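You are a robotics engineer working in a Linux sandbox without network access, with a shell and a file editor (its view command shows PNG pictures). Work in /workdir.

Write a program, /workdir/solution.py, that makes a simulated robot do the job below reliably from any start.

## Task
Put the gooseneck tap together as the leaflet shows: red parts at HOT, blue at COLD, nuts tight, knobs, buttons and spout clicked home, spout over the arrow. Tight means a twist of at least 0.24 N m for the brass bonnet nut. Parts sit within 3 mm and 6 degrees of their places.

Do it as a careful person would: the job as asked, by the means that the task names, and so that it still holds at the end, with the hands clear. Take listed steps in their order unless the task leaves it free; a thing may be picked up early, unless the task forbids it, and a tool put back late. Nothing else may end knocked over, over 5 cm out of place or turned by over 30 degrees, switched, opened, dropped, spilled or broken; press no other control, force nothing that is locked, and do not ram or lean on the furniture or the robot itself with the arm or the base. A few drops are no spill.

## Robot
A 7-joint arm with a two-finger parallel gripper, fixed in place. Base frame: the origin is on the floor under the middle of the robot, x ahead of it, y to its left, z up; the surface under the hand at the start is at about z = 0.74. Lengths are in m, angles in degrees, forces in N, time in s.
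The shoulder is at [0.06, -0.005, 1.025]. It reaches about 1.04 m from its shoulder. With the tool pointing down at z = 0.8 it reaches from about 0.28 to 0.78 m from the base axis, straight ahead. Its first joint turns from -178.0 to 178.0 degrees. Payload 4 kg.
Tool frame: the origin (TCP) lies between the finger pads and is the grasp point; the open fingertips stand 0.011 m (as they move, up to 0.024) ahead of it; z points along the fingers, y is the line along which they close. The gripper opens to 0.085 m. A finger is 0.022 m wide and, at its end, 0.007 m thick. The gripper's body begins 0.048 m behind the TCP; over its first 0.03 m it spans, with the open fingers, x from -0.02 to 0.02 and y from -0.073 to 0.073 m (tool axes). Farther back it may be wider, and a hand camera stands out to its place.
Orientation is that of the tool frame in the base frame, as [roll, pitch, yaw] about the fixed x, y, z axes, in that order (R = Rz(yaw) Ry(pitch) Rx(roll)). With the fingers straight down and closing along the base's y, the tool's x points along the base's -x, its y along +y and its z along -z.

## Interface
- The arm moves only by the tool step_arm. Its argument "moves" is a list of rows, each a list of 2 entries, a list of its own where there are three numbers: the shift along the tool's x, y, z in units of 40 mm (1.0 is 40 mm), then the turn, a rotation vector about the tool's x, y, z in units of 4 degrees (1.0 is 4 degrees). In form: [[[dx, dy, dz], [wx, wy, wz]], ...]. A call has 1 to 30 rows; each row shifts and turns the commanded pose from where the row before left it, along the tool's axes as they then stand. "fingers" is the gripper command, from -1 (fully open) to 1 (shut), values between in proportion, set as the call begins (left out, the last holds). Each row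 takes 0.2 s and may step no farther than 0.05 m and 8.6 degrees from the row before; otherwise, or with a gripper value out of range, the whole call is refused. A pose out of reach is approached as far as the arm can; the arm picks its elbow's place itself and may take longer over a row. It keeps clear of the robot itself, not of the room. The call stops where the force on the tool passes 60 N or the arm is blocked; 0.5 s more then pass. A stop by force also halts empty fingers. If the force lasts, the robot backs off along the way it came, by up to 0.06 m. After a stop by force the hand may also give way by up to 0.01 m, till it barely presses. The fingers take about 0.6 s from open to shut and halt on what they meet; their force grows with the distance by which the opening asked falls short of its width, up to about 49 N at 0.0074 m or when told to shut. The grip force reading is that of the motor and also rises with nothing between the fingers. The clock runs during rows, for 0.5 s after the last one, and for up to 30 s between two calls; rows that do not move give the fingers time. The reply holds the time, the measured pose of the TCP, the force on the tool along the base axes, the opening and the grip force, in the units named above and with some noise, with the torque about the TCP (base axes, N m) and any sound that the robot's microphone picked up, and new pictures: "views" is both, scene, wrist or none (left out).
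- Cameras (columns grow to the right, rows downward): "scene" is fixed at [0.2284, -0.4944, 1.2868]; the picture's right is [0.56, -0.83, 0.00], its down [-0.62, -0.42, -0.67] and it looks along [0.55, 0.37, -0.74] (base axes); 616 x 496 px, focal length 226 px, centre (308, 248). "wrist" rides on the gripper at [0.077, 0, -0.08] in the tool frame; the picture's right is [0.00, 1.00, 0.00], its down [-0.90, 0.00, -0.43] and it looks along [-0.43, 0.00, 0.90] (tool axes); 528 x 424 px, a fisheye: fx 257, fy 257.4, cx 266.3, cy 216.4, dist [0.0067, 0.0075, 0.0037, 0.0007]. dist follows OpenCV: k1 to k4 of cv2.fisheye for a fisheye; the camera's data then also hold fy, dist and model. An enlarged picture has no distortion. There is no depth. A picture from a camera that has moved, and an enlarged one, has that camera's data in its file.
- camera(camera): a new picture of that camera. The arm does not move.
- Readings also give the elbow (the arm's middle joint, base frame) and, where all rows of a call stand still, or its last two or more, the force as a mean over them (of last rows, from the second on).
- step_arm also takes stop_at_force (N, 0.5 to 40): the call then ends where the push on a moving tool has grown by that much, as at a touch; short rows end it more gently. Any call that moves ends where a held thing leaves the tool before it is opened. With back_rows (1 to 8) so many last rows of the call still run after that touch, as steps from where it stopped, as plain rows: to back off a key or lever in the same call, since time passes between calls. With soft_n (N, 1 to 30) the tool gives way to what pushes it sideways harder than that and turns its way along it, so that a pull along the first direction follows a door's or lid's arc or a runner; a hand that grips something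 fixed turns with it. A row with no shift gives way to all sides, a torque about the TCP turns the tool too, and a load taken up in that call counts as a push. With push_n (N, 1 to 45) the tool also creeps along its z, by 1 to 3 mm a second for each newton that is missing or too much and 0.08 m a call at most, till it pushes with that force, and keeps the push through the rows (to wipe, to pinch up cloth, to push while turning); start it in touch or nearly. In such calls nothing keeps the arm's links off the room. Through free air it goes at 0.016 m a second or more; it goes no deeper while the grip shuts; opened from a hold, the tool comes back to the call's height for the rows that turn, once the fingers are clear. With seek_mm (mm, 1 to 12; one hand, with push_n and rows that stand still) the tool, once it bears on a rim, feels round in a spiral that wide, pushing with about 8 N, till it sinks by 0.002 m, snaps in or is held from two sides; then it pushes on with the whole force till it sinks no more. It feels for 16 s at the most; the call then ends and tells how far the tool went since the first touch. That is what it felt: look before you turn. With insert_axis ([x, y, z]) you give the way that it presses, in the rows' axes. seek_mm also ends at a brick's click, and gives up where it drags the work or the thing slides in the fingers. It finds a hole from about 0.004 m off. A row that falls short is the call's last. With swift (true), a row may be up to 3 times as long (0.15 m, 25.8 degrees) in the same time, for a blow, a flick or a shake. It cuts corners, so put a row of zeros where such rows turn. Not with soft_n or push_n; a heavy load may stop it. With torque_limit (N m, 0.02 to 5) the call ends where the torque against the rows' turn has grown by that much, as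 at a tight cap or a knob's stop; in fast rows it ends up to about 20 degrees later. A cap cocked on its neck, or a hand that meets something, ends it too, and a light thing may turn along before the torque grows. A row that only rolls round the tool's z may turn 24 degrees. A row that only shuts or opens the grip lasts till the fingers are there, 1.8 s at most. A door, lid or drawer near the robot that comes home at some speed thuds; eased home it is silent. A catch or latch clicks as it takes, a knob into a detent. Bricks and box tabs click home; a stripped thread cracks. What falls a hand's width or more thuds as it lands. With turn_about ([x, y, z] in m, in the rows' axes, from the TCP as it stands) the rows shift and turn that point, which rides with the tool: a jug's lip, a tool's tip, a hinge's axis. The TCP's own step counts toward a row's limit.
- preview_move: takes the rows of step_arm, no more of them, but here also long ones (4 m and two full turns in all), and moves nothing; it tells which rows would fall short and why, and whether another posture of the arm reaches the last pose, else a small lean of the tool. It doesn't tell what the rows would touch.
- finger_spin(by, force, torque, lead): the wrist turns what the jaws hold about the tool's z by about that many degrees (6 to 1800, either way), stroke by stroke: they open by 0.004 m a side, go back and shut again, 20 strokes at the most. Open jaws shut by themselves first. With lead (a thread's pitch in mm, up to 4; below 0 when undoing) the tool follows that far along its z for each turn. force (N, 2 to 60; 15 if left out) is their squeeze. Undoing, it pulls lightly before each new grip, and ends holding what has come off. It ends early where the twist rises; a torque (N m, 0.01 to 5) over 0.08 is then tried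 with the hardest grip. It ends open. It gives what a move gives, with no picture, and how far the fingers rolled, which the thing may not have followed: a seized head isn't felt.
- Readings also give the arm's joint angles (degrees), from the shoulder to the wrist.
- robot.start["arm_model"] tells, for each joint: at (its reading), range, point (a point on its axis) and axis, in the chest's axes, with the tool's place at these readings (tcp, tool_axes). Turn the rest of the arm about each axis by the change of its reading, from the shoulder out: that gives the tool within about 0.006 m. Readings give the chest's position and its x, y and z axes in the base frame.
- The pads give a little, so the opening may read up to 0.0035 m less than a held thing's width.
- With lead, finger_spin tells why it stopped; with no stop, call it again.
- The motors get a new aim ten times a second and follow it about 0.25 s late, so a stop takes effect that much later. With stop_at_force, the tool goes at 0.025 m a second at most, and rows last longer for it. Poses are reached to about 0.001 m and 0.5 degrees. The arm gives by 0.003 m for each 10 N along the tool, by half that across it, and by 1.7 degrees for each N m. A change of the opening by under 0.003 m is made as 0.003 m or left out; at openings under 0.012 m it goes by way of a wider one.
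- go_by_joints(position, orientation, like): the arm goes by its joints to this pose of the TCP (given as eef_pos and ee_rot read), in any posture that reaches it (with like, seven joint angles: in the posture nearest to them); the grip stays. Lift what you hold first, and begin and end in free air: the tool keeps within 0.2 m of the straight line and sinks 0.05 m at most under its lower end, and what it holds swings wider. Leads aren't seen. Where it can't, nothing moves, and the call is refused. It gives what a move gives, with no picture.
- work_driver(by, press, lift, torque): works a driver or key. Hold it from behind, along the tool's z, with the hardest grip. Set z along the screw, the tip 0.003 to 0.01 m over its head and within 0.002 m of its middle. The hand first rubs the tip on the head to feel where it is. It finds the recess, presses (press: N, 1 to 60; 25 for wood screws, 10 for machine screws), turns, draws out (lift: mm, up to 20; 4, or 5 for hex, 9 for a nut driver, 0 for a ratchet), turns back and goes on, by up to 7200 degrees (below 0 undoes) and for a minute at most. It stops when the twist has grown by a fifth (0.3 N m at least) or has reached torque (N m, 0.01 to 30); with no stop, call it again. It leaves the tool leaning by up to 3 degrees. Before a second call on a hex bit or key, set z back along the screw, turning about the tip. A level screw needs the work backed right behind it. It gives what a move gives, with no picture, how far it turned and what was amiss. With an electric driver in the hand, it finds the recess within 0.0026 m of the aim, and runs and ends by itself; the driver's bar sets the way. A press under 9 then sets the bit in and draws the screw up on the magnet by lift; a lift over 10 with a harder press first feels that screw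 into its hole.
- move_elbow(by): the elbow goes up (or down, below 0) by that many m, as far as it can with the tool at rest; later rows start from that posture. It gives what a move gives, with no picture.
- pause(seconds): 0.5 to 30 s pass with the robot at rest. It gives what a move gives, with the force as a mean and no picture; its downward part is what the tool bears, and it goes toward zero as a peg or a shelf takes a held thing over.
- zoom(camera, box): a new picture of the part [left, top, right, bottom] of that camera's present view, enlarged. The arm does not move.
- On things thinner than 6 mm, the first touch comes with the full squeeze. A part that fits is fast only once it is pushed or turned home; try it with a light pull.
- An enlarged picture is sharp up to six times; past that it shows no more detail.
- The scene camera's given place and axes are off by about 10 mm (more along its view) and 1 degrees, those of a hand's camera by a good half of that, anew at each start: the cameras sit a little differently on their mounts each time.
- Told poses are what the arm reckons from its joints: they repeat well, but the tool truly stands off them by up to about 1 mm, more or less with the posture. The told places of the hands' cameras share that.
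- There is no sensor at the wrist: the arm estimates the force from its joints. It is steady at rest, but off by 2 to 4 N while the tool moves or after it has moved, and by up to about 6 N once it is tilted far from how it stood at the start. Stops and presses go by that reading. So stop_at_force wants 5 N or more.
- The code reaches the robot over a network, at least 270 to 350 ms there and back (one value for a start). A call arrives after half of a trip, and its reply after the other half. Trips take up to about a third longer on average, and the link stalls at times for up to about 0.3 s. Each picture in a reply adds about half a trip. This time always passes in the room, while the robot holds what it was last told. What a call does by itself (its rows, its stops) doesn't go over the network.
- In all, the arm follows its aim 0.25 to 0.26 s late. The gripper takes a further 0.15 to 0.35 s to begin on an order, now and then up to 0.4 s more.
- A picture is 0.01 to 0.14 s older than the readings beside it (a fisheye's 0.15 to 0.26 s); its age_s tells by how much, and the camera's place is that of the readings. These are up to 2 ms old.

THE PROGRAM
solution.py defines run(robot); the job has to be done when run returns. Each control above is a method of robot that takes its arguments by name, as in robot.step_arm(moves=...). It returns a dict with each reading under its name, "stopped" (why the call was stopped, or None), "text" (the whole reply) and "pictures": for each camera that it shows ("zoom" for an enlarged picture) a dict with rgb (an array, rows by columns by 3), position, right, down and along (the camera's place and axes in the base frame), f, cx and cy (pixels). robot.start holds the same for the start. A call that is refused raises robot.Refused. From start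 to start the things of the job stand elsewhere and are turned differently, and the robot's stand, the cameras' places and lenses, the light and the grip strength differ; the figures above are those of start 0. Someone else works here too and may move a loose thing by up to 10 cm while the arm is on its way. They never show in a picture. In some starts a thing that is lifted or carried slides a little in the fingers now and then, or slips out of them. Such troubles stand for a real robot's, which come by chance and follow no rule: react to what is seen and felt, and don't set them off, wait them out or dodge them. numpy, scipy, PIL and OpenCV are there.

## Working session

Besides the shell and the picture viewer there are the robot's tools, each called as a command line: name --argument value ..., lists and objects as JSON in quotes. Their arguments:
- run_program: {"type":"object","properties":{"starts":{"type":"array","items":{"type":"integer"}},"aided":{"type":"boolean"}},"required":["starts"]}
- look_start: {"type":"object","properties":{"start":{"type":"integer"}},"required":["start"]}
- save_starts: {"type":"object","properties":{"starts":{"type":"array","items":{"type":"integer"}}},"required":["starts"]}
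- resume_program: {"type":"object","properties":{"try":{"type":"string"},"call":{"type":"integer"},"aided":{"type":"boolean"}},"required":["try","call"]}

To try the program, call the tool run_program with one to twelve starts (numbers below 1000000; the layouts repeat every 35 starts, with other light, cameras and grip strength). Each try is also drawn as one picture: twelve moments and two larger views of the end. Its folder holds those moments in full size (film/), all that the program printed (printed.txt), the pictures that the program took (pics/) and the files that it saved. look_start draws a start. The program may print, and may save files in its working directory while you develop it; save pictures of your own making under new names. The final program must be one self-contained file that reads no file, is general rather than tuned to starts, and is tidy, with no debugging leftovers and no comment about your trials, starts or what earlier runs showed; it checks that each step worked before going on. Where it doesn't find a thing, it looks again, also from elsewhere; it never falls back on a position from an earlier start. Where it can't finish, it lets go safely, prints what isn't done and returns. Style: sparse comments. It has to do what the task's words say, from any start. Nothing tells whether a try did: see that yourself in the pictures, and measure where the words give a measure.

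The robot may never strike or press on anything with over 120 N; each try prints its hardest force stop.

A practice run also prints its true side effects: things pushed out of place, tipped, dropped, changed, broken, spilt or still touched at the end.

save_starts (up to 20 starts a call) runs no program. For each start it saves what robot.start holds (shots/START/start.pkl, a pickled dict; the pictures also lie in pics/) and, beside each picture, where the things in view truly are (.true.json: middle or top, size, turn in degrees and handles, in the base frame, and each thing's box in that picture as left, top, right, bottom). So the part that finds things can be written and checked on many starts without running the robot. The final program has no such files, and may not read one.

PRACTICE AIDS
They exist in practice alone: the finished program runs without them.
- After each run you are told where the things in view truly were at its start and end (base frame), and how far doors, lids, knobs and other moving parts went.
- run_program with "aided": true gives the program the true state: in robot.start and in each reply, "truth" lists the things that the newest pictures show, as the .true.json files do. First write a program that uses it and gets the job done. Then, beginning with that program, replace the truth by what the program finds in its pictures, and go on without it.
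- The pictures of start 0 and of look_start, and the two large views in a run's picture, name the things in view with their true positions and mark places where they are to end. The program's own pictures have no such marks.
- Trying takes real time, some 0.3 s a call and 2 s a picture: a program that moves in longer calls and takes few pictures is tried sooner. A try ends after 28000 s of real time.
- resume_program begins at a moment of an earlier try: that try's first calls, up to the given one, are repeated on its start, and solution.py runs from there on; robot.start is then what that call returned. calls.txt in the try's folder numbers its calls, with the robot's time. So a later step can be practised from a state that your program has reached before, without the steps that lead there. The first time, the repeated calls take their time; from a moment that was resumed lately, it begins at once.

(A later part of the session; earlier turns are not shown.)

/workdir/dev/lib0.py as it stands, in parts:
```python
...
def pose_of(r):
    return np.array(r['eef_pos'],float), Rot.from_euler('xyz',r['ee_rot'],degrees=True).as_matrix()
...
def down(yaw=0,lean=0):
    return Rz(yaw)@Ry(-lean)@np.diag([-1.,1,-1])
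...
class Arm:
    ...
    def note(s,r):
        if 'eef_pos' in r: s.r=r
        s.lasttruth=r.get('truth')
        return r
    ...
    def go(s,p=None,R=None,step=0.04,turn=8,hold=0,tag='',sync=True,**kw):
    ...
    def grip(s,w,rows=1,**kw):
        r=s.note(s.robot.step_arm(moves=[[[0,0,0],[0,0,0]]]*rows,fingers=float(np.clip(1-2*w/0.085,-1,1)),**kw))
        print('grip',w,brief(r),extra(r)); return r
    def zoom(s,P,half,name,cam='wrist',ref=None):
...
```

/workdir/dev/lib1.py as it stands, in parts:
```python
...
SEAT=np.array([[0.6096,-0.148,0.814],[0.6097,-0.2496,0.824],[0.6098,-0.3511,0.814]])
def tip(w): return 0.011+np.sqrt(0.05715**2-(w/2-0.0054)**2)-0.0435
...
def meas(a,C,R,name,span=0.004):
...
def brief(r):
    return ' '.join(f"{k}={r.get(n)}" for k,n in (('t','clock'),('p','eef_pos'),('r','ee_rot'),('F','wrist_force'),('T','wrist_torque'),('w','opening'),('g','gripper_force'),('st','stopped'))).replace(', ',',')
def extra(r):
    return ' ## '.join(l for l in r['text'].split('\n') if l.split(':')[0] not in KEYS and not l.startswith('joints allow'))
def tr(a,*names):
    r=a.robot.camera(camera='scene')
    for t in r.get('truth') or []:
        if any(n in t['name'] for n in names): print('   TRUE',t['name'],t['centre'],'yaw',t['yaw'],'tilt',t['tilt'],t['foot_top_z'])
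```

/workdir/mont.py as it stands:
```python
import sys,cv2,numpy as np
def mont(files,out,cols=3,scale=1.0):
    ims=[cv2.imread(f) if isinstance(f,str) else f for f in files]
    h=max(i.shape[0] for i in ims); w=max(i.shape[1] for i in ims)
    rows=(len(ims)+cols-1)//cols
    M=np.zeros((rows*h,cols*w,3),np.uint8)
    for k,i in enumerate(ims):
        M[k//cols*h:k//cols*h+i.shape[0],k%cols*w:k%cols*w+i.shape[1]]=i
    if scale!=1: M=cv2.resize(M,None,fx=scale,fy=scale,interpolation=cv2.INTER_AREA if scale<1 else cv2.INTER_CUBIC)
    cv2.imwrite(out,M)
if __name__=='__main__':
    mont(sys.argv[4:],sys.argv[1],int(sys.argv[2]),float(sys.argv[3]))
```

```bash
cd /workdir/runs/006_start0; cut -c1-200 printed.txt | head -17; python3 ../../mont.py ../../tmp/a.png 3 0.8 h?.png
```

```text
 go [0.474 0.106 0.85 ] -> t=11.1 p=[0.4738,0.1063,0.8496] r=[180.0,0.0,0.0] F=[-0.5,-2.6,1.6] T=[0.24,0.0,0.06] w=0.0425 g=0.1 st=None mean force: [0.36, -1.69, 0.32]
meas c [0.4728 0.1064 0.763 ] 0.75 [0.4728 0.1065 0.7634] 0.105
 go [0.4728 0.1065 0.7906] -> t=13.2 p=[0.4729,0.1067,0.7905] r=[-179.9,0.0,0.0] F=[-0.3,-2.5,0.0] T=[0.17,0.04,0.06] w=0.0425 g=0.1 st=None mean force: [-0.16, -1.54, 0.01]
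grip 0 t=15.3 p=[0.473,0.1067,0.7907] r=[-179.9,-0.1,0.0] F=[-0.4,-2.3,0.0] T=[0.14,0.03,0.06] w=0.0089 g=49.0 st=None mean force: [-0.24, -2.2, -0.06]
 go [0.4728 0.1065 0.8906] -> t=17.6 p=[0.4726,0.1063,0.8906] r=[-179.9,-0.1,0.0] F=[-0.3,-0.6,0.9] T=[-0.03,-0.07,0.14] w=0.0089 g=48.7 st=None mean force: [-0.1, -0.5, 1.38]
 go [ 0.6096 -0.148   0.8906] -> t=20.8 p=[0.6095,-0.1482,0.8909] r=[-179.9,-0.1,-0.1] F=[-0.1,-1.2,1.7] T=[0.01,0.14,0.23] w=0.0089 g=49.3 st=None mean force: [0.22, -0.95, 1.84]
 go [ 0.6096 -0.148   0.8686] -> t=22.2 p=[0.6091,-0.1482,0.8681] r=[-179.9,0.0,0.0] F=[1.2,-0.7,-1.1] T=[0.0,0.05,0.04] w=0.0089 g=48.9 st=None mean force: [0.72, -0.4, -0.73]
   TRUE red cartridge [0.61, -0.148, 0.844] yaw 160.0 tilt 0 [0.818, 0.87]
 go [ 0.6096 -0.148   0.8346] -> t=27.3 p=[0.6094,-0.1477,0.8428] r=[-179.9,0.0,0.0] F=[-0.4,-0.4,2.0] T=[0.13,0.03,0.12] w=0.0089 g=49.0 st=stopped in row 17: the force on the tool changed by as much
   TRUE red cartridge [0.611, -0.148, 0.818] yaw 160.0 tilt 0 [0.792, 0.844]
 go [ 0.6094 -0.1477  0.8378] -> t=30.6 p=[0.6095,-0.1477,0.8427] r=[180.0,-0.1,0.0] F=[-3.8,0.1,10.3] T=[0.15,0.01,0.1] w=0.0089 g=48.6 st=None mean force: [-3.54, 0.18, 9.82]
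   TRUE red cartridge [0.611, -0.148, 0.818] yaw 160.0 tilt 0 [0.792, 0.844]
grip 0.045 t=32.9 p=[0.6093,-0.1477,0.8428] r=[-179.9,0.0,0.0] F=[-0.9,-0.3,0.7] T=[0.06,0.04,0.08] w=0.0451 g=0.1 st=None mean force: [-0.9, -0.36, 0.82]
 go [ 0.6094 -0.1477  0.8878] -> t=34.5 p=[0.6097,-0.1477,0.888] r=[-179.9,0.0,0.0] F=[0.3,-1.4,0.0] T=[0.13,0.12,-0.04] w=0.0451 g=0.0 st=None mean force: [0.12, -1.1, 0.29]
   TRUE red cartridge [0.611, -0.148, 0.818] yaw 160.0 tilt 0 [0.792, 0.844]
 go [ 0.6094 -0.1477  0.9078] -> t=36.4 p=[0.6093,-0.1477,0.9081] r=[-179.9,-0.1,-0.1] F=[0.4,-0.4,0.7] T=[-0.07,0.14,0.17] w=0.0451 g=0.0 st=None 
 go [0.611 0.084 0.9  ] -> t=38.4 p=[0.6118,0.0837,0.8992] r=[179.8,-0.1,-0.1] F=[0.4,-0.6,1.2] T=[-0.11,-0.04,0.03] w=0.0644 g=0.1 st=None 
```

View /workdir/tmp/a.png

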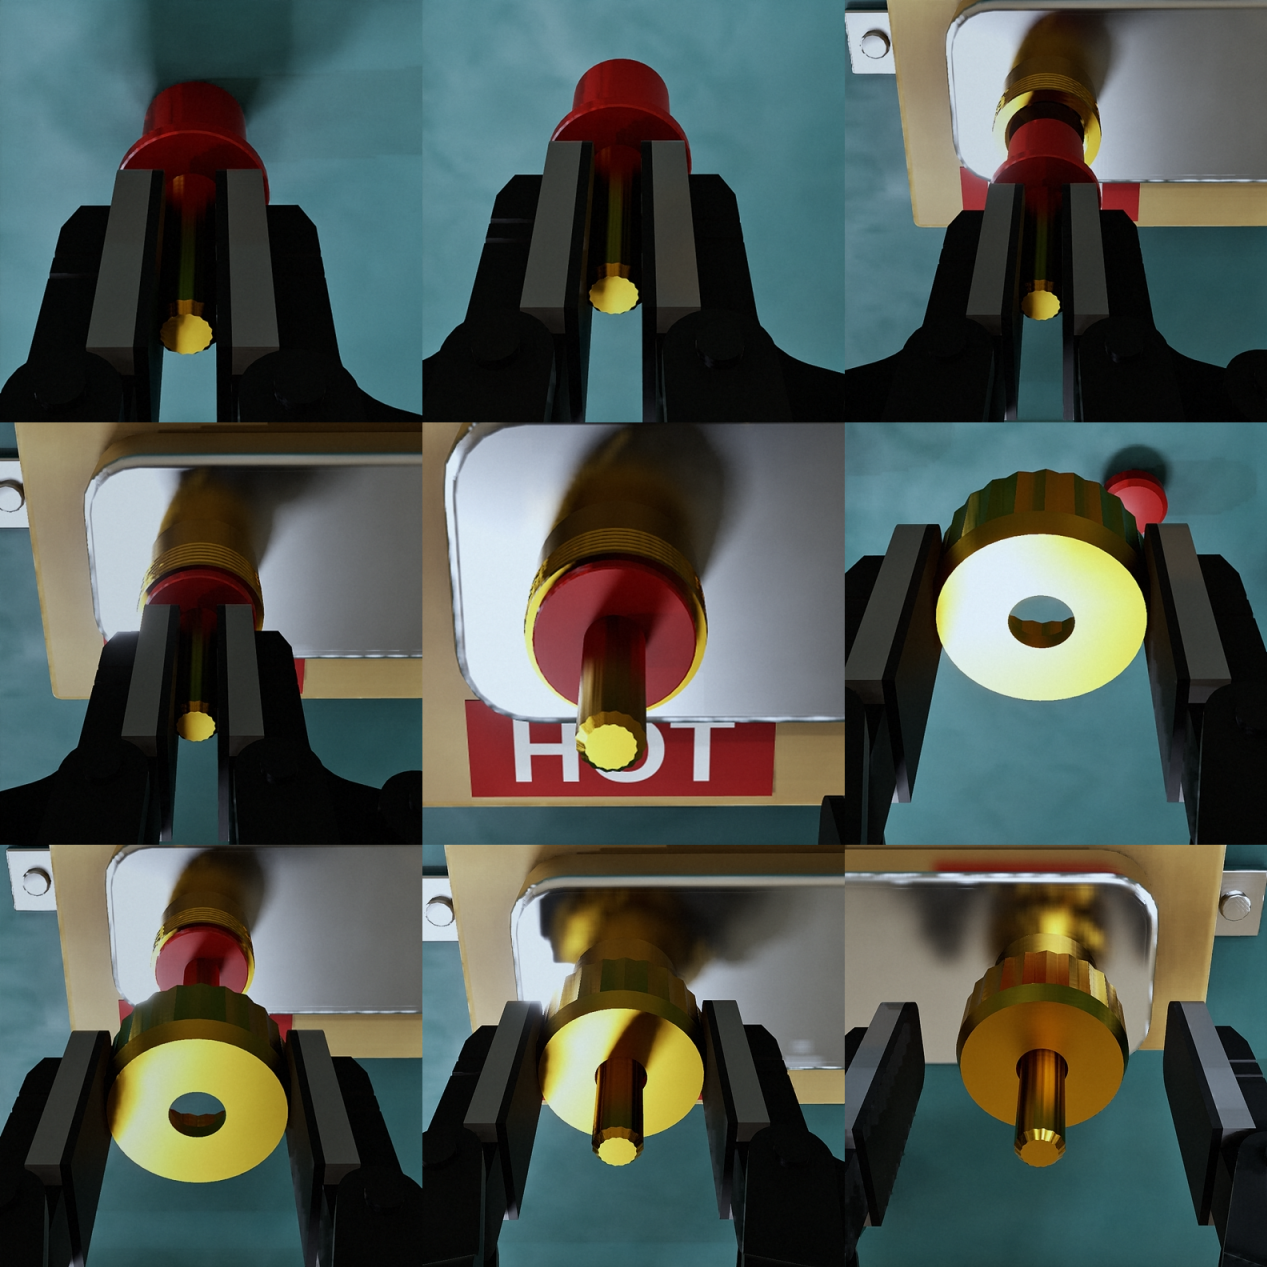

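```bash
cd /workdir; tail -5 runs/006_start0/calls.txt; cat > dev/e5.py <<'E'
def run(robot):
    robot.start.update(robot.pause(seconds=0.5)); 
    a=Arm(robot); S=SEAT[0]
    def spin(**k):
        r=a.note(robot.finger_spin(**k)); print('spin',k,brief(r),extra(r)); tr(a,'nut'); a.p,a.R=pose_of(r); return r
    spin(by=360,force=15,torque=0.35,lead=1.5)
    spin(by=720,force=15,torque=0.35,lead=1.5)
    print(a.r['joint angles'])
    a.zoom(a.p-[0,0,0.02],0.04,'h0')
E
cat dev/lib0.py dev/vis.py dev/lib1.py dev/e5.py > solution.py
```

```text
35 57.6 s zoom
36 58.0 s camera
37 81.3 s finger_spin
38 81.6 s camera
39 82.0 s zoom
```

resume_program --try "006_start0" --call 39 --aided true

```text
start 0: the program ran to its end; ended at 185 s after 6 calls; force stops 0; side effects: none; picture: runs/007_start0/film.png
truly, at the start (base frame, m): red cartridge middle [0.474, 0.106, 0.766], turned 160.0 degrees; blue cartridge middle [0.816, 0.075, 0.766], turned -67.0 degrees; chrome spout collar middle [0.739, -0.243, 0.756], turned 83.0 degrees; brass bonnet nut middle [0.57, 0.182, 0.748], turned -159.0 degrees; brass bonnet nut middle [0.611, 0.084, 0.748], turned 141.0 degrees; white tap knob middle [0.59, -0.483, 0.755], turned -81.0 degrees; white tap knob middle [0.433, -0.608, 0.755], turned 152.0 degrees; red index button middle [0.546, 0.055, 0.747], turned 90.0 degrees; blue index button middle [0.51, -0.015, 0.747], turned -134.0 degrees; gooseneck spout middle [0.667, -0.55, 0.835], turned -90.0 degrees
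truly, at the end (base frame, m): red cartridge middle [0.61, -0.148, 0.818], turned 160.0 degrees; chrome spout collar middle [0.739, -0.243, 0.756], turned 83.0 degrees; brass bonnet nut middle [0.57, 0.182, 0.748], turned -159.0 degrees; brass bonnet nut middle [0.61, -0.148, 0.81], turned 138.0 degrees; white tap knob middle [0.59, -0.483, 0.755], turned -81.0 degrees; white tap knob middle [0.433, -0.608, 0.755], turned 152.0 degrees; red index button middle [0.546, 0.055, 0.747], turned 90.0 degrees; blue index button middle [0.51, -0.015, 0.747], turned -134.0 degrees; gooseneck spout middle [0.667, -0.55, 0.835], turned -90.0 degrees; leaflet middle [0.961, -0.226, 0.873], turned -85.0 degrees
spin {'by': 360, 'force': 15, 'torque': 0.35, 'lead': 1.5} t=115.8 p=[0.6092,-0.1481,0.8316] r=[-179.9,-0.1,179.7] F=[0.3,-1.6,0.9] T=[0.16,0.09,0.03] w=0.0533 g=0.1 st=None mean force: [0.54, -1.22, 0.23] ## fingers rolled: 360.0 ## strokes: 3
   TRUE brass bonnet nut [0.57, 0.182, 0.748] yaw -159.0 tilt 0 [0.74, 0.757]
   TRUE brass bonnet nut [0.61, -0.148, 0.813] yaw 138.0 tilt 0 [0.805, 0.822]
spin {'by': 720, 'force': 15, 'torque': 0.35, 'lead': 1.5} t=184.2 p=[0.6098,-0.1482,0.8297] r=[180.0,-0.7,-116.6] F=[0.4,-3.3,1.2] T=[0.47,0.19,-0.13] w=0.0533 g=0.0 st=the twist at the wrist rose to the torque asked for mean force: [0.56, -3.5, 1.17] ## fingers rolled: 682.0 ## strokes: 6 ## stopped: the twist at the wrist rose to the torque asked for
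   TRUE brass bonnet nut [0.57, 0.182, 0.748] yaw -159.0 tilt 0 [0.74, 0.757]
   TRUE brass bonnet nut [0.61, -0.148, 0.81] yaw 138.0 tilt 0 [0.802, 0.819]
[-0.4, 48.7, 27.3, 77.2, -22.7, 59.6, -85.4]
```

```bash
cd /workdir; cat > dev/e5.py <<'E'
def run(robot):
    robot.start.update(robot.pause(seconds=0.5)); 
    a=Arm(robot); S=SEAT[0]
    def spin(**k):
        r=a.note(robot.finger_spin(**k)); print('spin',k,brief(r),extra(r)); tr(a,'nut'); a.p,a.R=pose_of(r); return r
    for t in (0.35,0.5,0.7,1.0,1.4,2.0):
        spin(by=90,force=15,torque=t,lead=1.5)
E
cat dev/lib0.py dev/vis.py dev/lib1.py dev/e5.py > solution.py; cat runs/007_start0/calls.txt | tail -7
```

```text
39 82.0 s zoom
40 83.5 s pause
41 115.8 s finger_spin
42 116.0 s camera
43 184.2 s finger_spin
44 184.5 s camera
45 184.9 s zoom
```

resume_program --try "007_start0" --call 45 --aided true

```text
start 0: the program ran to its end; ended at 296 s after 13 calls; force stops 0; side effects: none; picture: runs/008_start0/film.png
truly, at the start (base frame, m): red cartridge middle [0.474, 0.106, 0.766], turned 160.0 degrees; blue cartridge middle [0.816, 0.075, 0.766], turned -67.0 degrees; chrome spout collar middle [0.739, -0.243, 0.756], turned 83.0 degrees; brass bonnet nut middle [0.57, 0.182, 0.748], turned -159.0 degrees; brass bonnet nut middle [0.611, 0.084, 0.748], turned 141.0 degrees; white tap knob middle [0.59, -0.483, 0.755], turned -81.0 degrees; white tap knob middle [0.433, -0.608, 0.755], turned 152.0 degrees; red index button middle [0.546, 0.055, 0.747], turned 90.0 degrees; blue index button middle [0.51, -0.015, 0.747], turned -134.0 degrees; gooseneck spout middle [0.667, -0.55, 0.835], turned -90.0 degrees
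truly, at the end (base frame, m): red cartridge middle [0.61, -0.148, 0.818], turned 160.0 degrees; chrome spout collar middle [0.739, -0.243, 0.756], turned 83.0 degrees; brass bonnet nut middle [0.57, 0.182, 0.748], turned -159.0 degrees; brass bonnet nut middle [0.61, -0.148, 0.81], turned 133.0 degrees; white tap knob middle [0.59, -0.483, 0.755], turned -81.0 degrees; white tap knob middle [0.433, -0.608, 0.755], turned 152.0 degrees; red index button middle [0.546, 0.055, 0.747], turned 90.0 degrees; blue index button middle [0.51, -0.015, 0.747], turned -134.0 degrees; gooseneck spout middle [0.667, -0.55, 0.835], turned -90.0 degrees; leaflet middle [0.961, -0.226, 0.873], turned -85.0 degrees
force: [0.65, 0.04, 1.12] ## fingers rolled: 0.0 ## strokes: 2 ## stopped: the twist at the wrist rose to the torque asked for
   TRUE brass bonnet nut [0.57, 0.182, 0.748] yaw -159.0 tilt 0 [0.74, 0.757]
   TRUE brass bonnet nut [0.61, -0.148, 0.81] yaw 137.0 tilt 0 [0.802, 0.819]
spin {'by': 90, 'force': 15, 'torque': 0.5, 'lead': 1.5} t=212.0 p=[0.6103,-0.1473,0.8293] r=[179.9,-0.7,-119.4] F=[1.8,-0.5,-0.3] T=[-0.06,0.27,0.01] w=0.0522 g=0.1 st=the twist at the wrist rose to the torque asked for mean force: [1.58, -0.5, -0.02] ## fingers rolled: 1.0 ## strokes: 2 ## stopped: the twist at the wrist rose to the torque asked for
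   TRUE brass bonnet nut [0.57, 0.182, 0.748] yaw -159.0 tilt 0 [0.74, 0.757]
   TRUE brass bonnet nut [0.61, -0.148, 0.81] yaw 136.0 tilt 0 [0.802, 0.819]
spin {'by': 90, 'force': 15, 'torque': 0.7, 'lead': 1.5} t=239.5 p=[0.6095,-0.148,0.8294] r=[-180.0,-0.5,-152.0] F=[0.1,-0.6,1.8] T=[-0.03,-0.08,-0.05] w=0.0522 g=0.1 st=the twist at the wrist rose to the torque asked for mean force: [0.44, -0.39, 1.58] ## fingers rolled: 78.0 ## strokes: 4 ## stopped: the twist at the wrist rose to the torque asked for
   TRUE brass bonnet nut [0.57, 0.182, 0.748] yaw -159.0 tilt 0 [0.74, 0.757]
   TRUE brass bonnet nut [0.61, -0.148, 0.81] yaw 135.0 tilt 0 [0.802, 0.819]
spin {'by': 90, 'force': 15, 'torque': 1.0, 'lead': 1.5} t=255.7 p=[0.6092,-0.1492,0.8294] r=[179.5,-0.5,178.9] F=[0.9,-1.7,2.6] T=[0.24,0.2,-0.11] w=0.0522 g=0.0 st=None mean force: [0.68, -0.99, 2.78] ## fingers rolled: 90.0 ## strokes: 2
   TRUE brass bonnet nut [0.57, 0.182, 0.748] yaw -159.0 tilt 0 [0.74, 0.757]
   TRUE brass bonnet nut [0.61, -0.148, 0.81] yaw 134.0 tilt 0 [0.802, 0.819]
spin {'by': 90, 'force': 15, 'torque': 1.4, 'lead': 1.5} t=279.9 p=[0.6098,-0.1482,0.8295] r=[179.5,-0.1,-150.6] F=[2.3,-0.3,-0.4] T=[0.01,0.37,0.14] w=0.0522 g=0.0 st=None mean force: [2.34, -0.03, -0.37] ## fingers rolled: 90.0 ## strokes: 2
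   TRUE brass bonnet nut [0.57, 0.182, 0.748] yaw -159.0 tilt 0 [0.74, 0.757]
   TRUE brass bonnet nut [0.61, -0.148, 0.81] yaw 134.0 tilt 0 [0.802, 0.819]
spin {'by': 90, 'force': 15, 'torque': 2.0, 'lead': 1.5} t=294.9 p=[0.6102,-0.1482,0.8299] r=[179.8,0.0,-179.9] F=[0.2,-1.5,1.1] T=[0.29,0.06,-0.06] w=0.0525 g=0.0 st=None mean force: [0.11, -1.38, 1.04] ## fingers rolled: 90.0 ## strokes: 2
   TRUE brass bonnet nut [0.57, 0.182, 0.748] yaw -159.0 tilt 0 [0.74, 0.757]
   TRUE brass bonnet nut [0.61, -0.148, 0.81] yaw 133.0 tilt 0 [0.802, 0.819]
```

```bash
cd /workdir; cat > dev/e6.py <<'E'
def run(robot):
    robot.start.update(robot.pause(seconds=0.5)); 
    a=Arm(robot); S=SEAT[0]
    a.go(a.p+[0,0,0.08],fingers=-0.7)
    a.go(None,down(200))
    meas(a,S+[0,0,0.005],[0.0166],'n0')
    a.go([0.59,-0.42,0.9],down(140))
    a.go([0.59,-0.483,0.84],down(140),hold=2)
    C=meas(a,[0.59,-0.483,0.771],[0.0202,0.0101],'k')
    a.go([C[0],C[1],0.748+tip(0.046)],hold=2)
    a.grip(0); 
    a.go(a.p+[0,0,0.06])
    a.go([0.58,-0.45,0.89])
    a.go([S[0],S[1],0.89],down(180),hold=2)
    K=meas(a,a.p+[0,0,0.001],[0.0202,0.0101],'h0'); off=K-pose_of(a.r)[0]; print(off)
    a.go([S[0]-off[0],S[1]-off[1],0.846+0.031-off[2]],hold=2)
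    a.go(a.p-[0,0,0.035],step=0.002,stop_at_force=8,hold=2); tr(a,'knob')
    a.zoom(a.p-[0,0,0.02],0.04,'h1')
    for f in (10,20,30,40):
        r=a.note(robot.step_arm(moves=[Z]*10,push_n=f)); print('push',f,brief(r),extra(r)); tr(a,'knob')
    a.zoom(a.p-[0,0,0.02],0.04,'h2')
    a.p,a.R=pose_of(a.r)
    a.grip(0.065)
    a.go(a.p+[0,0,0.05],hold=2)
    K=meas(a,[S[0],S[1],0.852],[0.0202,0.0101],'h3'); tr(a,'knob')
    a.go([0.546,0.055,0.89],fingers=0)
    a.go([0.546,0.055,0.83],hold=2)
    C=meas(a,[0.546,0.055,0.755],[0.0102],'b')
    a.go([C[0],C[1],0.747+tip(0.024)],hold=2)
    a.grip(0)
    a.go([C[0],C[1],0.9])
    a.go([K[0],K[1],0.9],hold=2)
    B=meas(a,a.p-[0,0,0.016],[0.0102],'h4'); off=B-pose_of(a.r)[0]; print(off)
    a.go([K[0]-off[0],K[1]-off[1],K[2]+0.018-off[2]],hold=2)
    a.go(a.p-[0,0,0.02],step=0.002,stop_at_force=6,hold=2); tr(a,'red index')
    for f in (10,20,30):
        r=a.note(robot.step_arm(moves=[Z]*10,push_n=f)); print('push',f,brief(r),extra(r)); tr(a,'red index')
    a.zoom(a.p-[0,0,0.02],0.04,'h5')
    a.p,a.R=pose_of(a.r)
    a.grip(0.045)
    a.go(a.p+[0,0,0.04],hold=2); a.zoom(K,0.03,'h6'); tr(a,'red index')
    a.go([0.739,-0.243,0.9],fingers=-0.7)
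    a.go([0.739,-0.243,0.84],hold=2)
    C=meas(a,[0.739,-0.243,0.772],[0.0192,0.0156],'c')
    a.go([C[0],C[1],0.743+tip(0.05)],hold=2)
    a.grip(0); tr(a,'collar')
    a.go([C[0],C[1],0.87])
    S=SEAT[1]
    a.go([S[0],S[1],0.87],hold=2)
    B=meas(a,a.p+[0,0,0.007],[0.0192,0.0156],'h7'); off=B-pose_of(a.r)[0]; print(off)
    a.go([S[0]-off[0],S[1]-off[1],S[2]+0.035-off[2]],hold=2)
    a.go(a.p-[0,0,0.06],step=0.002,stop_at_force=6,hold=2); tr(a,'collar')
    a.zoom(a.p-[0,0,0.02],0.04,'h8')
E
cat dev/lib0.py dev/vis.py dev/lib1.py dev/e6.py > solution.py
```

```text
(no output)
```

resume_program --try "007_start0" --call 45 --aided true

```text
start 0: the program ran to its end; ended at 280 s after 65 calls; force stops 0; side effects: none; picture: runs/009_start0/film.png
truly, at the start (base frame, m): red cartridge middle [0.474, 0.106, 0.766], turned 160.0 degrees; blue cartridge middle [0.816, 0.075, 0.766], turned -67.0 degrees; chrome spout collar middle [0.739, -0.243, 0.756], turned 83.0 degrees; brass bonnet nut middle [0.57, 0.182, 0.748], turned -159.0 degrees; brass bonnet nut middle [0.611, 0.084, 0.748], turned 141.0 degrees; white tap knob middle [0.59, -0.483, 0.755], turned -81.0 degrees; white tap knob middle [0.433, -0.608, 0.755], turned 152.0 degrees; red index button middle [0.546, 0.055, 0.747], turned 90.0 degrees; blue index button middle [0.51, -0.015, 0.747], turned -134.0 degrees; gooseneck spout middle [0.667, -0.55, 0.835], turned -90.0 degrees
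truly, at the end (base frame, m): red cartridge middle [0.61, -0.148, 0.818], turned 160.0 degrees; blue cartridge middle [0.816, 0.075, 0.766], turned -67.0 degrees; chrome spout collar middle [0.695, -0.214, 0.756], turned 82.0 degrees; brass bonnet nut middle [0.57, 0.182, 0.748], turned -159.0 degrees; brass bonnet nut middle [0.61, -0.148, 0.81], turned 138.0 degrees; white tap knob middle [0.59, -0.483, 0.755], turned -81.0 degrees; white tap knob middle [0.433, -0.608, 0.755], turned 152.0 degrees; red index button middle [0.835, -0.167, 0.747], turned 132.0 degrees; blue index button middle [0.51, -0.015, 0.747], turned -134.0 degrees; gooseneck spout middle [0.667, -0.556, 0.835], turned -85.0 degrees; leaflet middle [0.961, -0.226, 0.873], turned -85.0 degrees
237 -0.1451  0.882 ] -> t=261.1 p=[0.6234,-0.1455,0.8621] r=[-179.9,-0.2,0.3] F=[2.8,-1.6,0.2] T=[0.04,0.49,0.15] w=0.0448 g=0.0 st=None mean force: [2.02, -1.55, 0.77] ## stops so far: 1
   TRUE red index button [0.835, -0.167, 0.747] yaw 132.0 tilt 180 [0.74, 0.755]
 go [ 0.739 -0.243  0.9  ] -> t=264.9 p=[0.7371,-0.2428,0.8787] r=[179.9,-0.4,0.2] F=[0.5,-1.4,1.0] T=[0.13,0.11,-0.02] w=0.0729 g=0.0 st=None stops so far: 1
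 go [ 0.739 -0.243  0.84 ] -> t=266.6 p=[0.7387,-0.2424,0.8193] r=[-179.9,-0.1,0.2] F=[3.0,-0.3,1.0] T=[0.12,0.35,-0.03] w=0.0729 g=0.0 st=None mean force: [1.73, -0.38, 0.44] ## stops so far: 1
meas c [ 0.735 -0.239  0.772] 0.0 [ 0.7349 -0.2388  0.7721] 0.0
 go [ 0.7349 -0.2388  0.7642] -> t=269.2 p=[0.7364,-0.2389,0.7548] r=[180.0,-0.6,0.4] F=[-2.4,-1.4,14.4] T=[0.37,0.46,-0.01] w=0.071 g=5.1 st=None mean force: [-3.01, -0.58, 14.27] ## stops so far: 1
grip 0 t=271.3 p=[0.7396,-0.2362,0.7629] r=[-180.0,-0.6,0.6] F=[-1.4,-0.3,3.7] T=[-0.02,0.15,0.17] w=0.0 g=35.7 st=stopped in row 1: the held thing left the tool; the commanded pose is now the measured one mean force: [-1.87, -0.48, 18.92] ## stops so far: 1 ## stopped in row 1: the held thing left the tool; the commanded pose is now the measured one
   TRUE chrome spout collar [0.695, -0.214, 0.756] yaw 82.0 tilt 0 [0.74, 0.772]
 go [ 0.7349 -0.2388  0.87  ] -> t=273.2 p=[0.7388,-0.2378,0.8673] r=[-180.0,-0.7,0.5] F=[-0.9,0.8,1.7] T=[-0.27,-0.26,0.0] w=0.0 g=35.8 st=None stops so far: 1
 go [ 0.6097 -0.2496  0.87  ] -> t=275.5 p=[0.6139,-0.2485,0.8669] r=[180.0,-0.8,0.6] F=[0.2,0.1,2.0] T=[0.01,0.06,0.05] w=0.0 g=35.6 st=None mean force: [0.49, -1.01, 1.05] ## stops so far: 1
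meas h7 [ 0.6057 -0.246   0.877 ] -0.01 [ 0.604  -0.2462  0.8754] 0.158
[-0.0099  0.0023  0.0085]
 go [ 0.6196 -0.2519  0.8505] -> t=277.4 p=[0.6244,-0.2507,0.8468] r=[180.0,-0.7,0.6] F=[0.1,-0.4,2.1] T=[0.01,-0.14,0.12] w=0.0 g=36.0 st=None mean force: [0.71, -0.2, 1.38] ## stops so far: 1
 go [ 0.6196 -0.2519  0.7905] -> t=279.2 p=[0.6245,-0.2509,0.8449] r=[180.0,-0.7,0.6] F=[0.6,-0.4,1.7] T=[0.0,0.11,0.0] w=0.0 g=35.9 st=stopped in row 5: the force on the tool changed by as much as was asked; the commanded pose now lies on the row's line,as far along as the tool got stops so far: 1 ## stopped in row 5: the force on the tool changed by as much as was asked; the commanded pose now lies on the row's line, as far along as the tool got
   TRUE chrome spout collar [0.695, -0.214, 0.756] yaw 82.0 tilt 0 [0.74, 0.772]
```

```bash
cd /workdir/runs/009_start0; cut -c1-260 printed.txt | head -56 | sed 's/stopped in row/SIR/; s/the force on the tool changed by as much as was asked.*/FORCE/'; python3 ../../mont.py ../../tmp/a.png 4 0.6 k.png h[0-6].png
```

```text
 go [ 0.6096 -0.1482  0.91  ] -> t=187.6 p=[0.6098,-0.1477,0.9102] r=[-179.9,-0.7,-116.6] F=[0.2,-1.2,-0.9] T=[0.22,0.23,0.04] w=0.0722 g=0.0 st=None 
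 go [ 0.6096 -0.1482  0.91  ] -> t=192.0 p=[0.6095,-0.1481,0.9099] r=[179.9,0.1,20.1] F=[0.4,-1.0,1.2] T=[0.03,0.06,0.04] w=0.0722 g=0.1 st=None 
meas n0 [ 0.6088 -0.1484  0.819 ] 0.86 [ 0.6091 -0.1481  0.8196] 0.018
 go [ 0.59 -0.42  0.9 ] -> t=194.9 p=[0.5901,-0.4192,0.8989] r=[-179.8,0.2,-40.0] F=[0.6,-0.8,0.7] T=[0.09,0.17,0.02] w=0.0722 g=0.1 st=None 
 go [ 0.59  -0.483  0.84 ] -> t=196.7 p=[0.5903,-0.4827,0.8401] r=[180.0,-0.1,-39.9] F=[1.3,-1.6,0.7] T=[0.23,0.27,-0.1] w=0.0722 g=0.0 st=None mean force: [1.07, -1.0, 0.81]
meas k [ 0.5888 -0.4818  0.771 ] 0.82 [ 0.5888 -0.4819  0.7714] 0.097
 go [ 0.5888 -0.4819  0.7699] -> t=199.3 p=[0.6086,-0.5021,0.8266] r=[-179.9,-9.8,-40.3] F=[0.3,-0.5,3.6] T=[0.07,0.07,-0.07] w=0.0722 g=0.0 st=SIR 4: the arm was blocked (hand on something outside); the commanded pose is now the measured one mean f
grip 0 t=200.9 p=[0.6069,-0.5017,0.8266] r=[-180.0,-8.8,-40.3] F=[0.2,-0.5,0.9] T=[0.02,0.19,-0.14] w=0.0 g=36.1 st=None mean force: [0.12, -0.63, 1.3] ## stops so far: 1
 go [ 0.6086 -0.5021  0.8866] -> t=202.1 p=[0.6081,-0.5023,0.8867] r=[-180.0,-8.6,-40.3] F=[1.1,-0.2,0.4] T=[0.07,0.19,-0.18] w=0.0 g=36.8 st=None stops so far: 1
 go [ 0.58 -0.45  0.89] -> t=203.4 p=[0.5795,-0.45,0.8914] r=[180.0,-8.8,-40.3] F=[1.2,-1.5,-0.2] T=[0.29,0.13,-0.07] w=0.0 g=35.8 st=None stops so far: 1
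 go [ 0.6096 -0.148   0.89  ] -> t=206.3 p=[0.6089,-0.1477,0.8939] r=[-179.2,1.2,0.0] F=[1.8,0.5,0.5] T=[-0.08,0.21,-0.02] w=0.0 g=36.3 st=None mean force: [1.3, -0.08, 0.36] ## stops so far: 1
meas h0 [ 0.6112 -0.1512  0.891 ] 0.14 [ 0.6111 -0.1511  0.8911] 0.181
[ 0.0022 -0.0034 -0.0028]
 go [ 0.6074 -0.1446  0.8798] -> t=208.2 p=[0.6065,-0.1448,0.8839] r=[-179.2,1.2,0.0] F=[1.0,-1.7,1.6] T=[0.2,0.1,-0.06] w=0.0 g=36.2 st=None mean force: [1.0, -1.47, 1.42] ## stops so far: 1
 go [ 0.6074 -0.1446  0.8448] -> t=211.5 p=[0.6062,-0.144,0.8673] r=[-179.2,1.2,0.0] F=[3.1,-0.3,1.8] T=[-0.01,0.37,0.1] w=0.0 g=36.1 st=SIR 13: FORCE
   TRUE white tap knob [0.59, -0.483, 0.755] yaw -81.0 tilt 0 [0.74, 0.771]
   TRUE white tap knob [0.433, -0.608, 0.755] yaw 152.0 tilt 0 [0.74, 0.771]
push 10 t=215.2 p=[0.6062,-0.144,0.8672] r=[-179.3,1.0,0.0] F=[0.0,0.3,9.7] T=[0.0,0.39,0.11] w=0.0 g=36.5 st=None mean force: [0.08, 0.32, 9.12] ## stops so far: 1
   TRUE white tap knob [0.59, -0.483, 0.755] yaw -81.0 tilt 0 [0.74, 0.771]
   TRUE white tap knob [0.433, -0.608, 0.755] yaw 152.0 tilt 0 [0.74, 0.771]
push 20 t=218.5 p=[0.6061,-0.144,0.867] r=[-179.4,0.8,0.0] F=[-3.5,1.4,18.6] T=[-0.03,0.42,0.08] w=0.0 g=36.0 st=None mean force: [-3.68, 1.3, 19.1] ## stops so far: 1
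   TRUE white tap knob [0.59, -0.483, 0.755] yaw -81.0 tilt 0 [0.74, 0.771]
   TRUE white tap knob [0.433, -0.608, 0.755] yaw 152.0 tilt 0 [0.74, 0.771]
push 30 t=221.7 p=[0.606,-0.1439,0.8669] r=[-179.5,0.6,0.0] F=[-7.7,2.7,31.1] T=[-0.07,0.49,0.08] w=0.0 g=36.3 st=None mean force: [-7.13, 2.22, 29.25] ## stops so far: 1
   TRUE white tap knob [0.59, -0.483, 0.755] yaw -81.0 tilt 0 [0.74, 0.771]
   TRUE white tap knob [0.433, -0.608, 0.755] yaw 152.0 tilt 0 [0.74, 0.771]
push 40 t=225.0 p=[0.606,-0.1439,0.8668] r=[-179.6,0.4,0.0] F=[-10.9,3.2,40.4] T=[-0.02,0.53,0.08] w=0.0 g=36.4 st=None mean force: [-10.55, 3.14, 39.37] ## stops so far: 1
   TRUE white tap knob [0.59, -0.483, 0.755] yaw -81.0 tilt 0 [0.74, 0.771]
   TRUE white tap knob [0.433, -0.608, 0.755] yaw 152.0 tilt 0 [0.74, 0.771]
grip 0.065 t=228.5 p=[0.6066,-0.1441,0.8673] r=[-179.6,0.4,0.0] F=[0.3,0.2,0.8] T=[-0.08,0.15,0.04] w=0.0651 g=0.0 st=None mean force: [0.38, -0.01, 1.31] ## stops so far: 1
 go [ 0.606  -0.1439  0.9168] -> t=230.1 p=[0.6062,-0.1444,0.8922] r=[-179.5,1.1,0.0] F=[1.2,-1.6,0.7] T=[0.19,0.18,-0.02] w=0.0651 g=0.1 st=None mean force: [1.03, -1.51, 0.89] ## stops so far: 1
meas h3 [ 0.6136 -0.1468  0.852 ] 0.09 [ 0.6131 -0.1468  0.8509] 0.341
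   TRUE white tap knob [0.59, -0.483, 0.755] yaw -81.0 tilt 0 [0.74, 0.771]
   TRUE white tap knob [0.433, -0.608, 0.755] yaw 152.0 tilt 0 [0.74, 0.771]
 go [0.546 0.055 0.89 ] -> t=233.1 p=[0.5451,0.055,0.8671] r=[-179.6,1.0,0.0] F=[-1.3,-1.2,2.8] T=[0.08,-0.28,0.25] w=0.0425 g=0.1 st=None stops so far: 1
 go [0.546 0.055 0.83 ] -> t=234.7 p=[0.5449,0.0546,0.807] r=[-179.5,1.1,0.0] F=[1.3,-0.2,1.7] T=[0.01,0.23,-0.07] w=0.0425 g=0.0 st=None mean force: [1.32, -0.48, 1.23] ## stops so far: 1
meas b [0.5448 0.055  0.755 ] 0.79 [0.546  0.0551 0.7568] 0.123
 go [0.546  0.0551 0.7713] -> t=237.2 p=[0.544,0.0536,0.7616] r=[-179.7,0.5,-0.2] F=[-8.5,-3.7,29.5] T=[-0.1,0.1,0.09] w=0.0407 g=5.9 st=None mean force: [-8.28, -3.16, 28.65] ## stops so far: 1
grip 0 t=238.8 p=[0.545,0.0509,0.7634] r=[-180.0,0.5,-0.2] F=[-9.0,-7.7,33.4] T=[-0.3,-0.05,-0.16] w=0.0241 g=48.7 st=None mean force: [-8.77, -5.83, 31.58] ## stops so far: 1
 go [0.546  0.0551 0.9   ] -> t=240.4 p=[0.545,0.0544,0.8774] r=[-179.1,1.1,0.2] F=[1.9,-1.2,1.6] T=[0.06,0.41,-0.08] w=0.0241 g=48.6 st=None stops so far: 1
 go [ 0.6131 -0.1468  0.9   ] -> t=242.8 p=[0.613,-0.1472,0.8748] r=[-179.5,0.9,0.2] F=[1.1,-0.2,2.4] T=[-0.01,0.18,-0.07] w=0.0241 g=49.2 st=None mean force: [1.01, -0.64, 1.92] ## stops so far: 1
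meas h4 [ 0.6099 -0.148   0.884 ] 0.29 [ 0.6101 -0.1478  0.8843] 0.21
[-0.0029 -0.0006  0.0095]
 go [ 0.616  -0.1462  0.8594] -> t=244.9 p=[0.6237,-0.1452,0.8422] r=[-179.9,-0.1,0.3] F=[13.7,0.6,8.2] T=[-0.08,0.21,0.18] w=0.0237 g=49.0 st=None mean force: [13.16, 0.2, 10.05] ## stops so far: 1
 go [ 0.616  -0.1462  0.8394] -> t=246.5 p=[0.6237,-0.1452,0.8422] r=[-179.9,-0.1,0.3] F=[1.0,-0.9,1.0] T=[0.07,0.11,0.15] w=0.0237 g=48.8 st=SIR 4: FORCE
   TRUE red index button [0.625, -0.145, 0.83] yaw 92.0 tilt 71 [0.816, 0.844]
push 10 t=249.8 p=[0.6237,-0.1451,0.8421] r=[179.9,-0.1,0.3] F=[-2.2,-0.2,9.9] T=[0.02,0.29,0.12] w=0.0237 g=49.2 st=None mean force: [-1.93, -0.11, 9.04] ## stops so far: 1
   TRUE red index button [0.625, -0.145, 0.83] yaw 92.0 tilt 71 [0.816, 0.844]
push 20 t=253.0 p=[0.6237,-0.1451,0.8421] r=[179.7,-0.1,0.3] F=[-5.9,1.0,20.9] T=[-0.04,0.49,0.12] w=0.0237 g=48.9 st=None mean force: [-5.45, 0.87, 19.13] ## stops so far: 1
   TRUE red index button [0.625, -0.145, 0.83] yaw 92.0 tilt 71 [0.816, 0.844]
push 30 t=256.3 p=[0.6237,-0.1451,0.842] r=[179.6,0.0,0.2] F=[-9.1,2.0,30.0] T=[-0.08,0.63,0.12] w=0.0237 g=49.3 st=None mean force: [-8.86, 1.8, 28.79] ## stops so far: 1
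   TRUE red index button [0.625, -0.145, 0.83] yaw 92.0 tilt 71 [0.816, 0.844]
grip 0.045 t=259.4 p=[0.6238,-0.1451,0.8421] r=[179.6,0.0,0.2] F=[1.4,-1.6,1.6] T=[0.19,0.23,0.09] w=0.0448 g=0.1 st=None mean force: [1.58, -1.6, 1.84] ## stops so far: 1
 go [ 0.6237 -0.1451  0.882 ] -> t=261.1 p=[0.6234,-0.1455,0.8621] r=[-179.9,-0.2,0.3] F=[2.8,-1.6,0.2] T=[0.04,0.49,0.15] w=0.0448 g=0.0 st=None mean force: [2.02, -1.55, 0.77] ## stops so far: 1
   TRUE red index button [0.835, -0.167, 0.747] yaw 132.0 tilt 180 [0.74, 0.755]
 go [ 0.739 -0.243  0.9  ] -> t=264.9 p=[0.7371,-0.2428,0.8787] r=[179.9,-0.4,0.2] F=[0.5,-1.4,1.0] T=[0.13,0.11,-0.02] w=0.0729 g=0.0 st=None stops so far: 1
```

View /workdir/tmp/a.png

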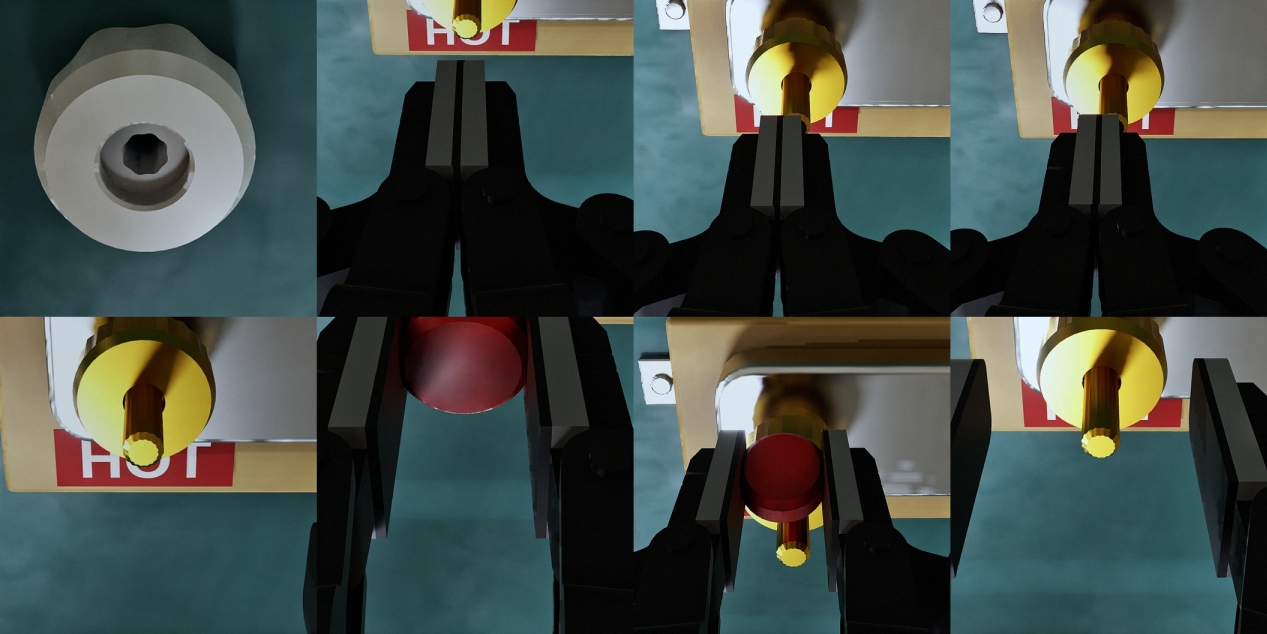

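```bash
cd /workdir; python3 - <<'E'
s=open('dev/e6.py').read()
s=s.replace("""    a.go([0.59,-0.42,0.9],down(140))
    a.go([0.59,-0.483,0.84],down(140),hold=2)""","""    a.go([0.59,-0.38,0.9],down(250))
    a.go([0.59,-0.42,0.86],down(270))
    a.go([0.59,-0.483,0.84],down(300),hold=2)""")
s=s.replace("a.go([0.58,-0.45,0.89])","a.go([0.58,-0.43,0.86]);a.go([0.58,-0.4,0.89])")
s=s.replace("""    a.p,a.R=pose_of(a.r)
    a.grip(0.065)
    a.go(a.p+[0,0,0.05],hold=2)""","""    a.p,a.R=pose_of(a.r)
    a.grip(0.065)
    a.go(a.p+[0,0,0.049],step=0.05,hold=2);a.p,a.R=pose_of(a.r); a.go([S[0],S[1],0.9],down(180),hold=2)""")
s=s.replace("""    a.grip(0.045)
    a.go(a.p+[0,0,0.04],hold=2);""","""    a.grip(0.045)
    a.go(a.p+[0,0,0.049],step=0.05,hold=2);a.p,a.R=pose_of(a.r); a.go([S[0],S[1],0.91],down(180),hold=2);""")
s=s.replace("""    a.go([0.739,-0.243,0.9],fingers=-0.7)""","""    a.go([0.72,-0.243,0.9],fingers=-0.7)""")
s=s.replace("a.grip(0); \n","r=a.grip(0); assert r['opening']>0.03\n")
open('dev/e6.py','w').write(s)
s=open('dev/lib1.py').read()
s+='''
_ex=extra
def extra(r): return _ex(r)[:150]
_br=brief
def brief(r): return _br(r)[:190]
'''
open('dev/lib1.py','w').write(s)
E
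cat dev/lib0.py dev/vis.py dev/lib1.py dev/e6.py > solution.py
```

```text
(no output)
```

resume_program --try "007_start0" --call 45 --aided true

```text
start 0: the program ran to its end; ended at 290 s after 69 calls; force stops 0; side effects: nf trim is still touched; picture: runs/010_start0/film.png
truly, at the start (base frame, m): red cartridge middle [0.474, 0.106, 0.766], turned 160.0 degrees; blue cartridge middle [0.816, 0.075, 0.766], turned -67.0 degrees; chrome spout collar middle [0.739, -0.243, 0.756], turned 83.0 degrees; brass bonnet nut middle [0.57, 0.182, 0.748], turned -159.0 degrees; brass bonnet nut middle [0.611, 0.084, 0.748], turned 141.0 degrees; white tap knob middle [0.59, -0.483, 0.755], turned -81.0 degrees; white tap knob middle [0.433, -0.608, 0.755], turned 152.0 degrees; red index button middle [0.546, 0.055, 0.747], turned 90.0 degrees; blue index button middle [0.51, -0.015, 0.747], turned -134.0 degrees; gooseneck spout middle [0.667, -0.55, 0.835], turned -90.0 degrees
truly, at the end (base frame, m): blue cartridge middle [0.816, 0.075, 0.766], turned -67.0 degrees; chrome spout collar middle [0.611, -0.25, 0.806], turned 82.0 degrees; brass bonnet nut middle [0.57, 0.182, 0.748], turned -159.0 degrees; brass bonnet nut middle [0.61, -0.148, 0.81], turned 138.0 degrees; white tap knob middle [0.61, -0.148, 0.835], turned 163.0 degrees; white tap knob middle [0.433, -0.608, 0.755], turned 152.0 degrees; red index button middle [0.61, -0.148, 0.852], turned 90.0 degrees; blue index button middle [0.51, -0.015, 0.747], turned -134.0 degrees; gooseneck spout middle [0.667, -0.55, 0.835], turned -90.0 degrees; leaflet middle [0.961, -0.226, 0.873], turned -85.0 degrees
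48, 0.852] yaw 90.0 tilt 0 [0.845, 0.86]
grip 0.045 t=265.8 p=[0.6083,-0.1479,0.8757] r=[179.9,-0.6,-0.1] F=[0.6,-1.2,2.9] T=[0.1,0.27,0.08] w=0.0451 g=0.0 st=None mean force: [0.89, -1.24, 3.38]
 go [ 0.6084 -0.1479  0.9248] -> t=267.2 p=[0.6092,-0.1483,0.9065] r=[180.0,0.1,-0.1] F=[1.2,-0.7,0.0] T=[0.02,0.08,-0.1] w=0.0451 g=0.0 st=None mean force: [1.13, -0.97, 1.04]
 go [ 0.6096 -0.148   0.91  ] -> t=268.6 p=[0.6087,-0.1484,0.9098] r=[180.0,0.1,-0.1] F=[-0.4,-0.1,0.6] T=[0.16,-0.09,0.01] w=0.0451 g=0.1 st=None mean force: [-0.09, -0.22, 0.63]
   TRUE red index button [0.61, -0.148, 0.852] yaw 90.0 tilt 0 [0.845, 0.86]
 go [ 0.72  -0.243  0.9  ] -> t=271.3 p=[0.7192,-0.2433,0.9006] r=[-179.7,-0.3,-0.1] F=[1.0,1.1,1.3] T=[-0.3,0.07,0.24] w=0.0725 g=0.1 st=None 
 go [ 0.739 -0.243  0.84 ] -> t=272.9 p=[0.7389,-0.2428,0.8403] r=[-179.7,-0.3,-0.1] F=[-0.5,-1.1,1.5] T=[0.28,-0.02,0.2] w=0.0725 g=0.1 st=None mean force: [0.51, -0.92, 0.98]
meas c [ 0.7374 -0.2426  0.772 ] 0.95 [ 0.7372 -0.2427  0.7717] 0.015
 go [ 0.7372 -0.2427  0.7642] -> t=275.0 p=[0.7374,-0.2422,0.7639] r=[-179.7,-0.3,-0.1] F=[-0.2,-1.8,0.1] T=[0.24,0.08,-0.16] w=0.0722 g=0.1 st=None mean force: [0.11, -1.52, -0.12]
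grip 0 t=277.1 p=[0.7378,-0.2425,0.7645] r=[-179.8,-0.3,-0.1] F=[0.1,-1.8,0.2] T=[0.39,0.1,-0.15] w=0.0496 g=48.3 st=None mean force: [0.02, -1.78, 0.28]
   TRUE chrome spout collar [0.739, -0.243, 0.756] yaw 82.0 tilt 0 [0.74, 0.772]
 go [ 0.7372 -0.2427  0.87  ] -> t=279.1 p=[0.7369,-0.2425,0.8698] r=[-179.8,-0.3,-0.1] F=[-0.2,-1.6,-0.5] T=[0.24,-0.08,0.08] w=0.0496 g=48.9 st=None 
 go [ 0.6097 -0.2496  0.87  ] -> t=281.6 p=[0.6089,-0.2495,0.8695] r=[-179.7,-0.3,-0.1] F=[1.6,-0.6,-0.3] T=[-0.1,0.22,0.1] w=0.0496 g=48.4 st=None mean force: [0.81, -0.47, -0.29]
meas h7 [ 0.6077 -0.2496  0.877 ] 0.8 [ 0.6084 -0.2496  0.8774] 0.046
[-0.0005 -0.0001  0.0079]
 go [ 0.6102 -0.2495  0.8511] -> t=283.5 p=[0.6103,-0.2495,0.8508] r=[-179.7,-0.3,-0.1] F=[0.5,0.2,1.1] T=[-0.23,0.17,0.07] w=0.0496 g=48.8 st=None mean force: [0.59, 0.15, 0.61]
 go [ 0.6102 -0.2495  0.7911] -> t=288.6 p=[0.6098,-0.2498,0.8146] r=[-179.8,-0.3,-0.1] F=[0.9,-0.5,3.4] T=[-0.1,0.32,-0.02] w=0.0496 g=48.7 st=stopped in row 21: the force on the tool changed by as much as was asked; the c stopped in row 21: the force on the tool changed by as much as was asked; the commanded pose now lies on the row's line, as far along as the tool got
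   TRUE chrome spout collar [0.611, -0.25, 0.806] yaw 82.0 tilt 0 [0.79, 0.822]
```

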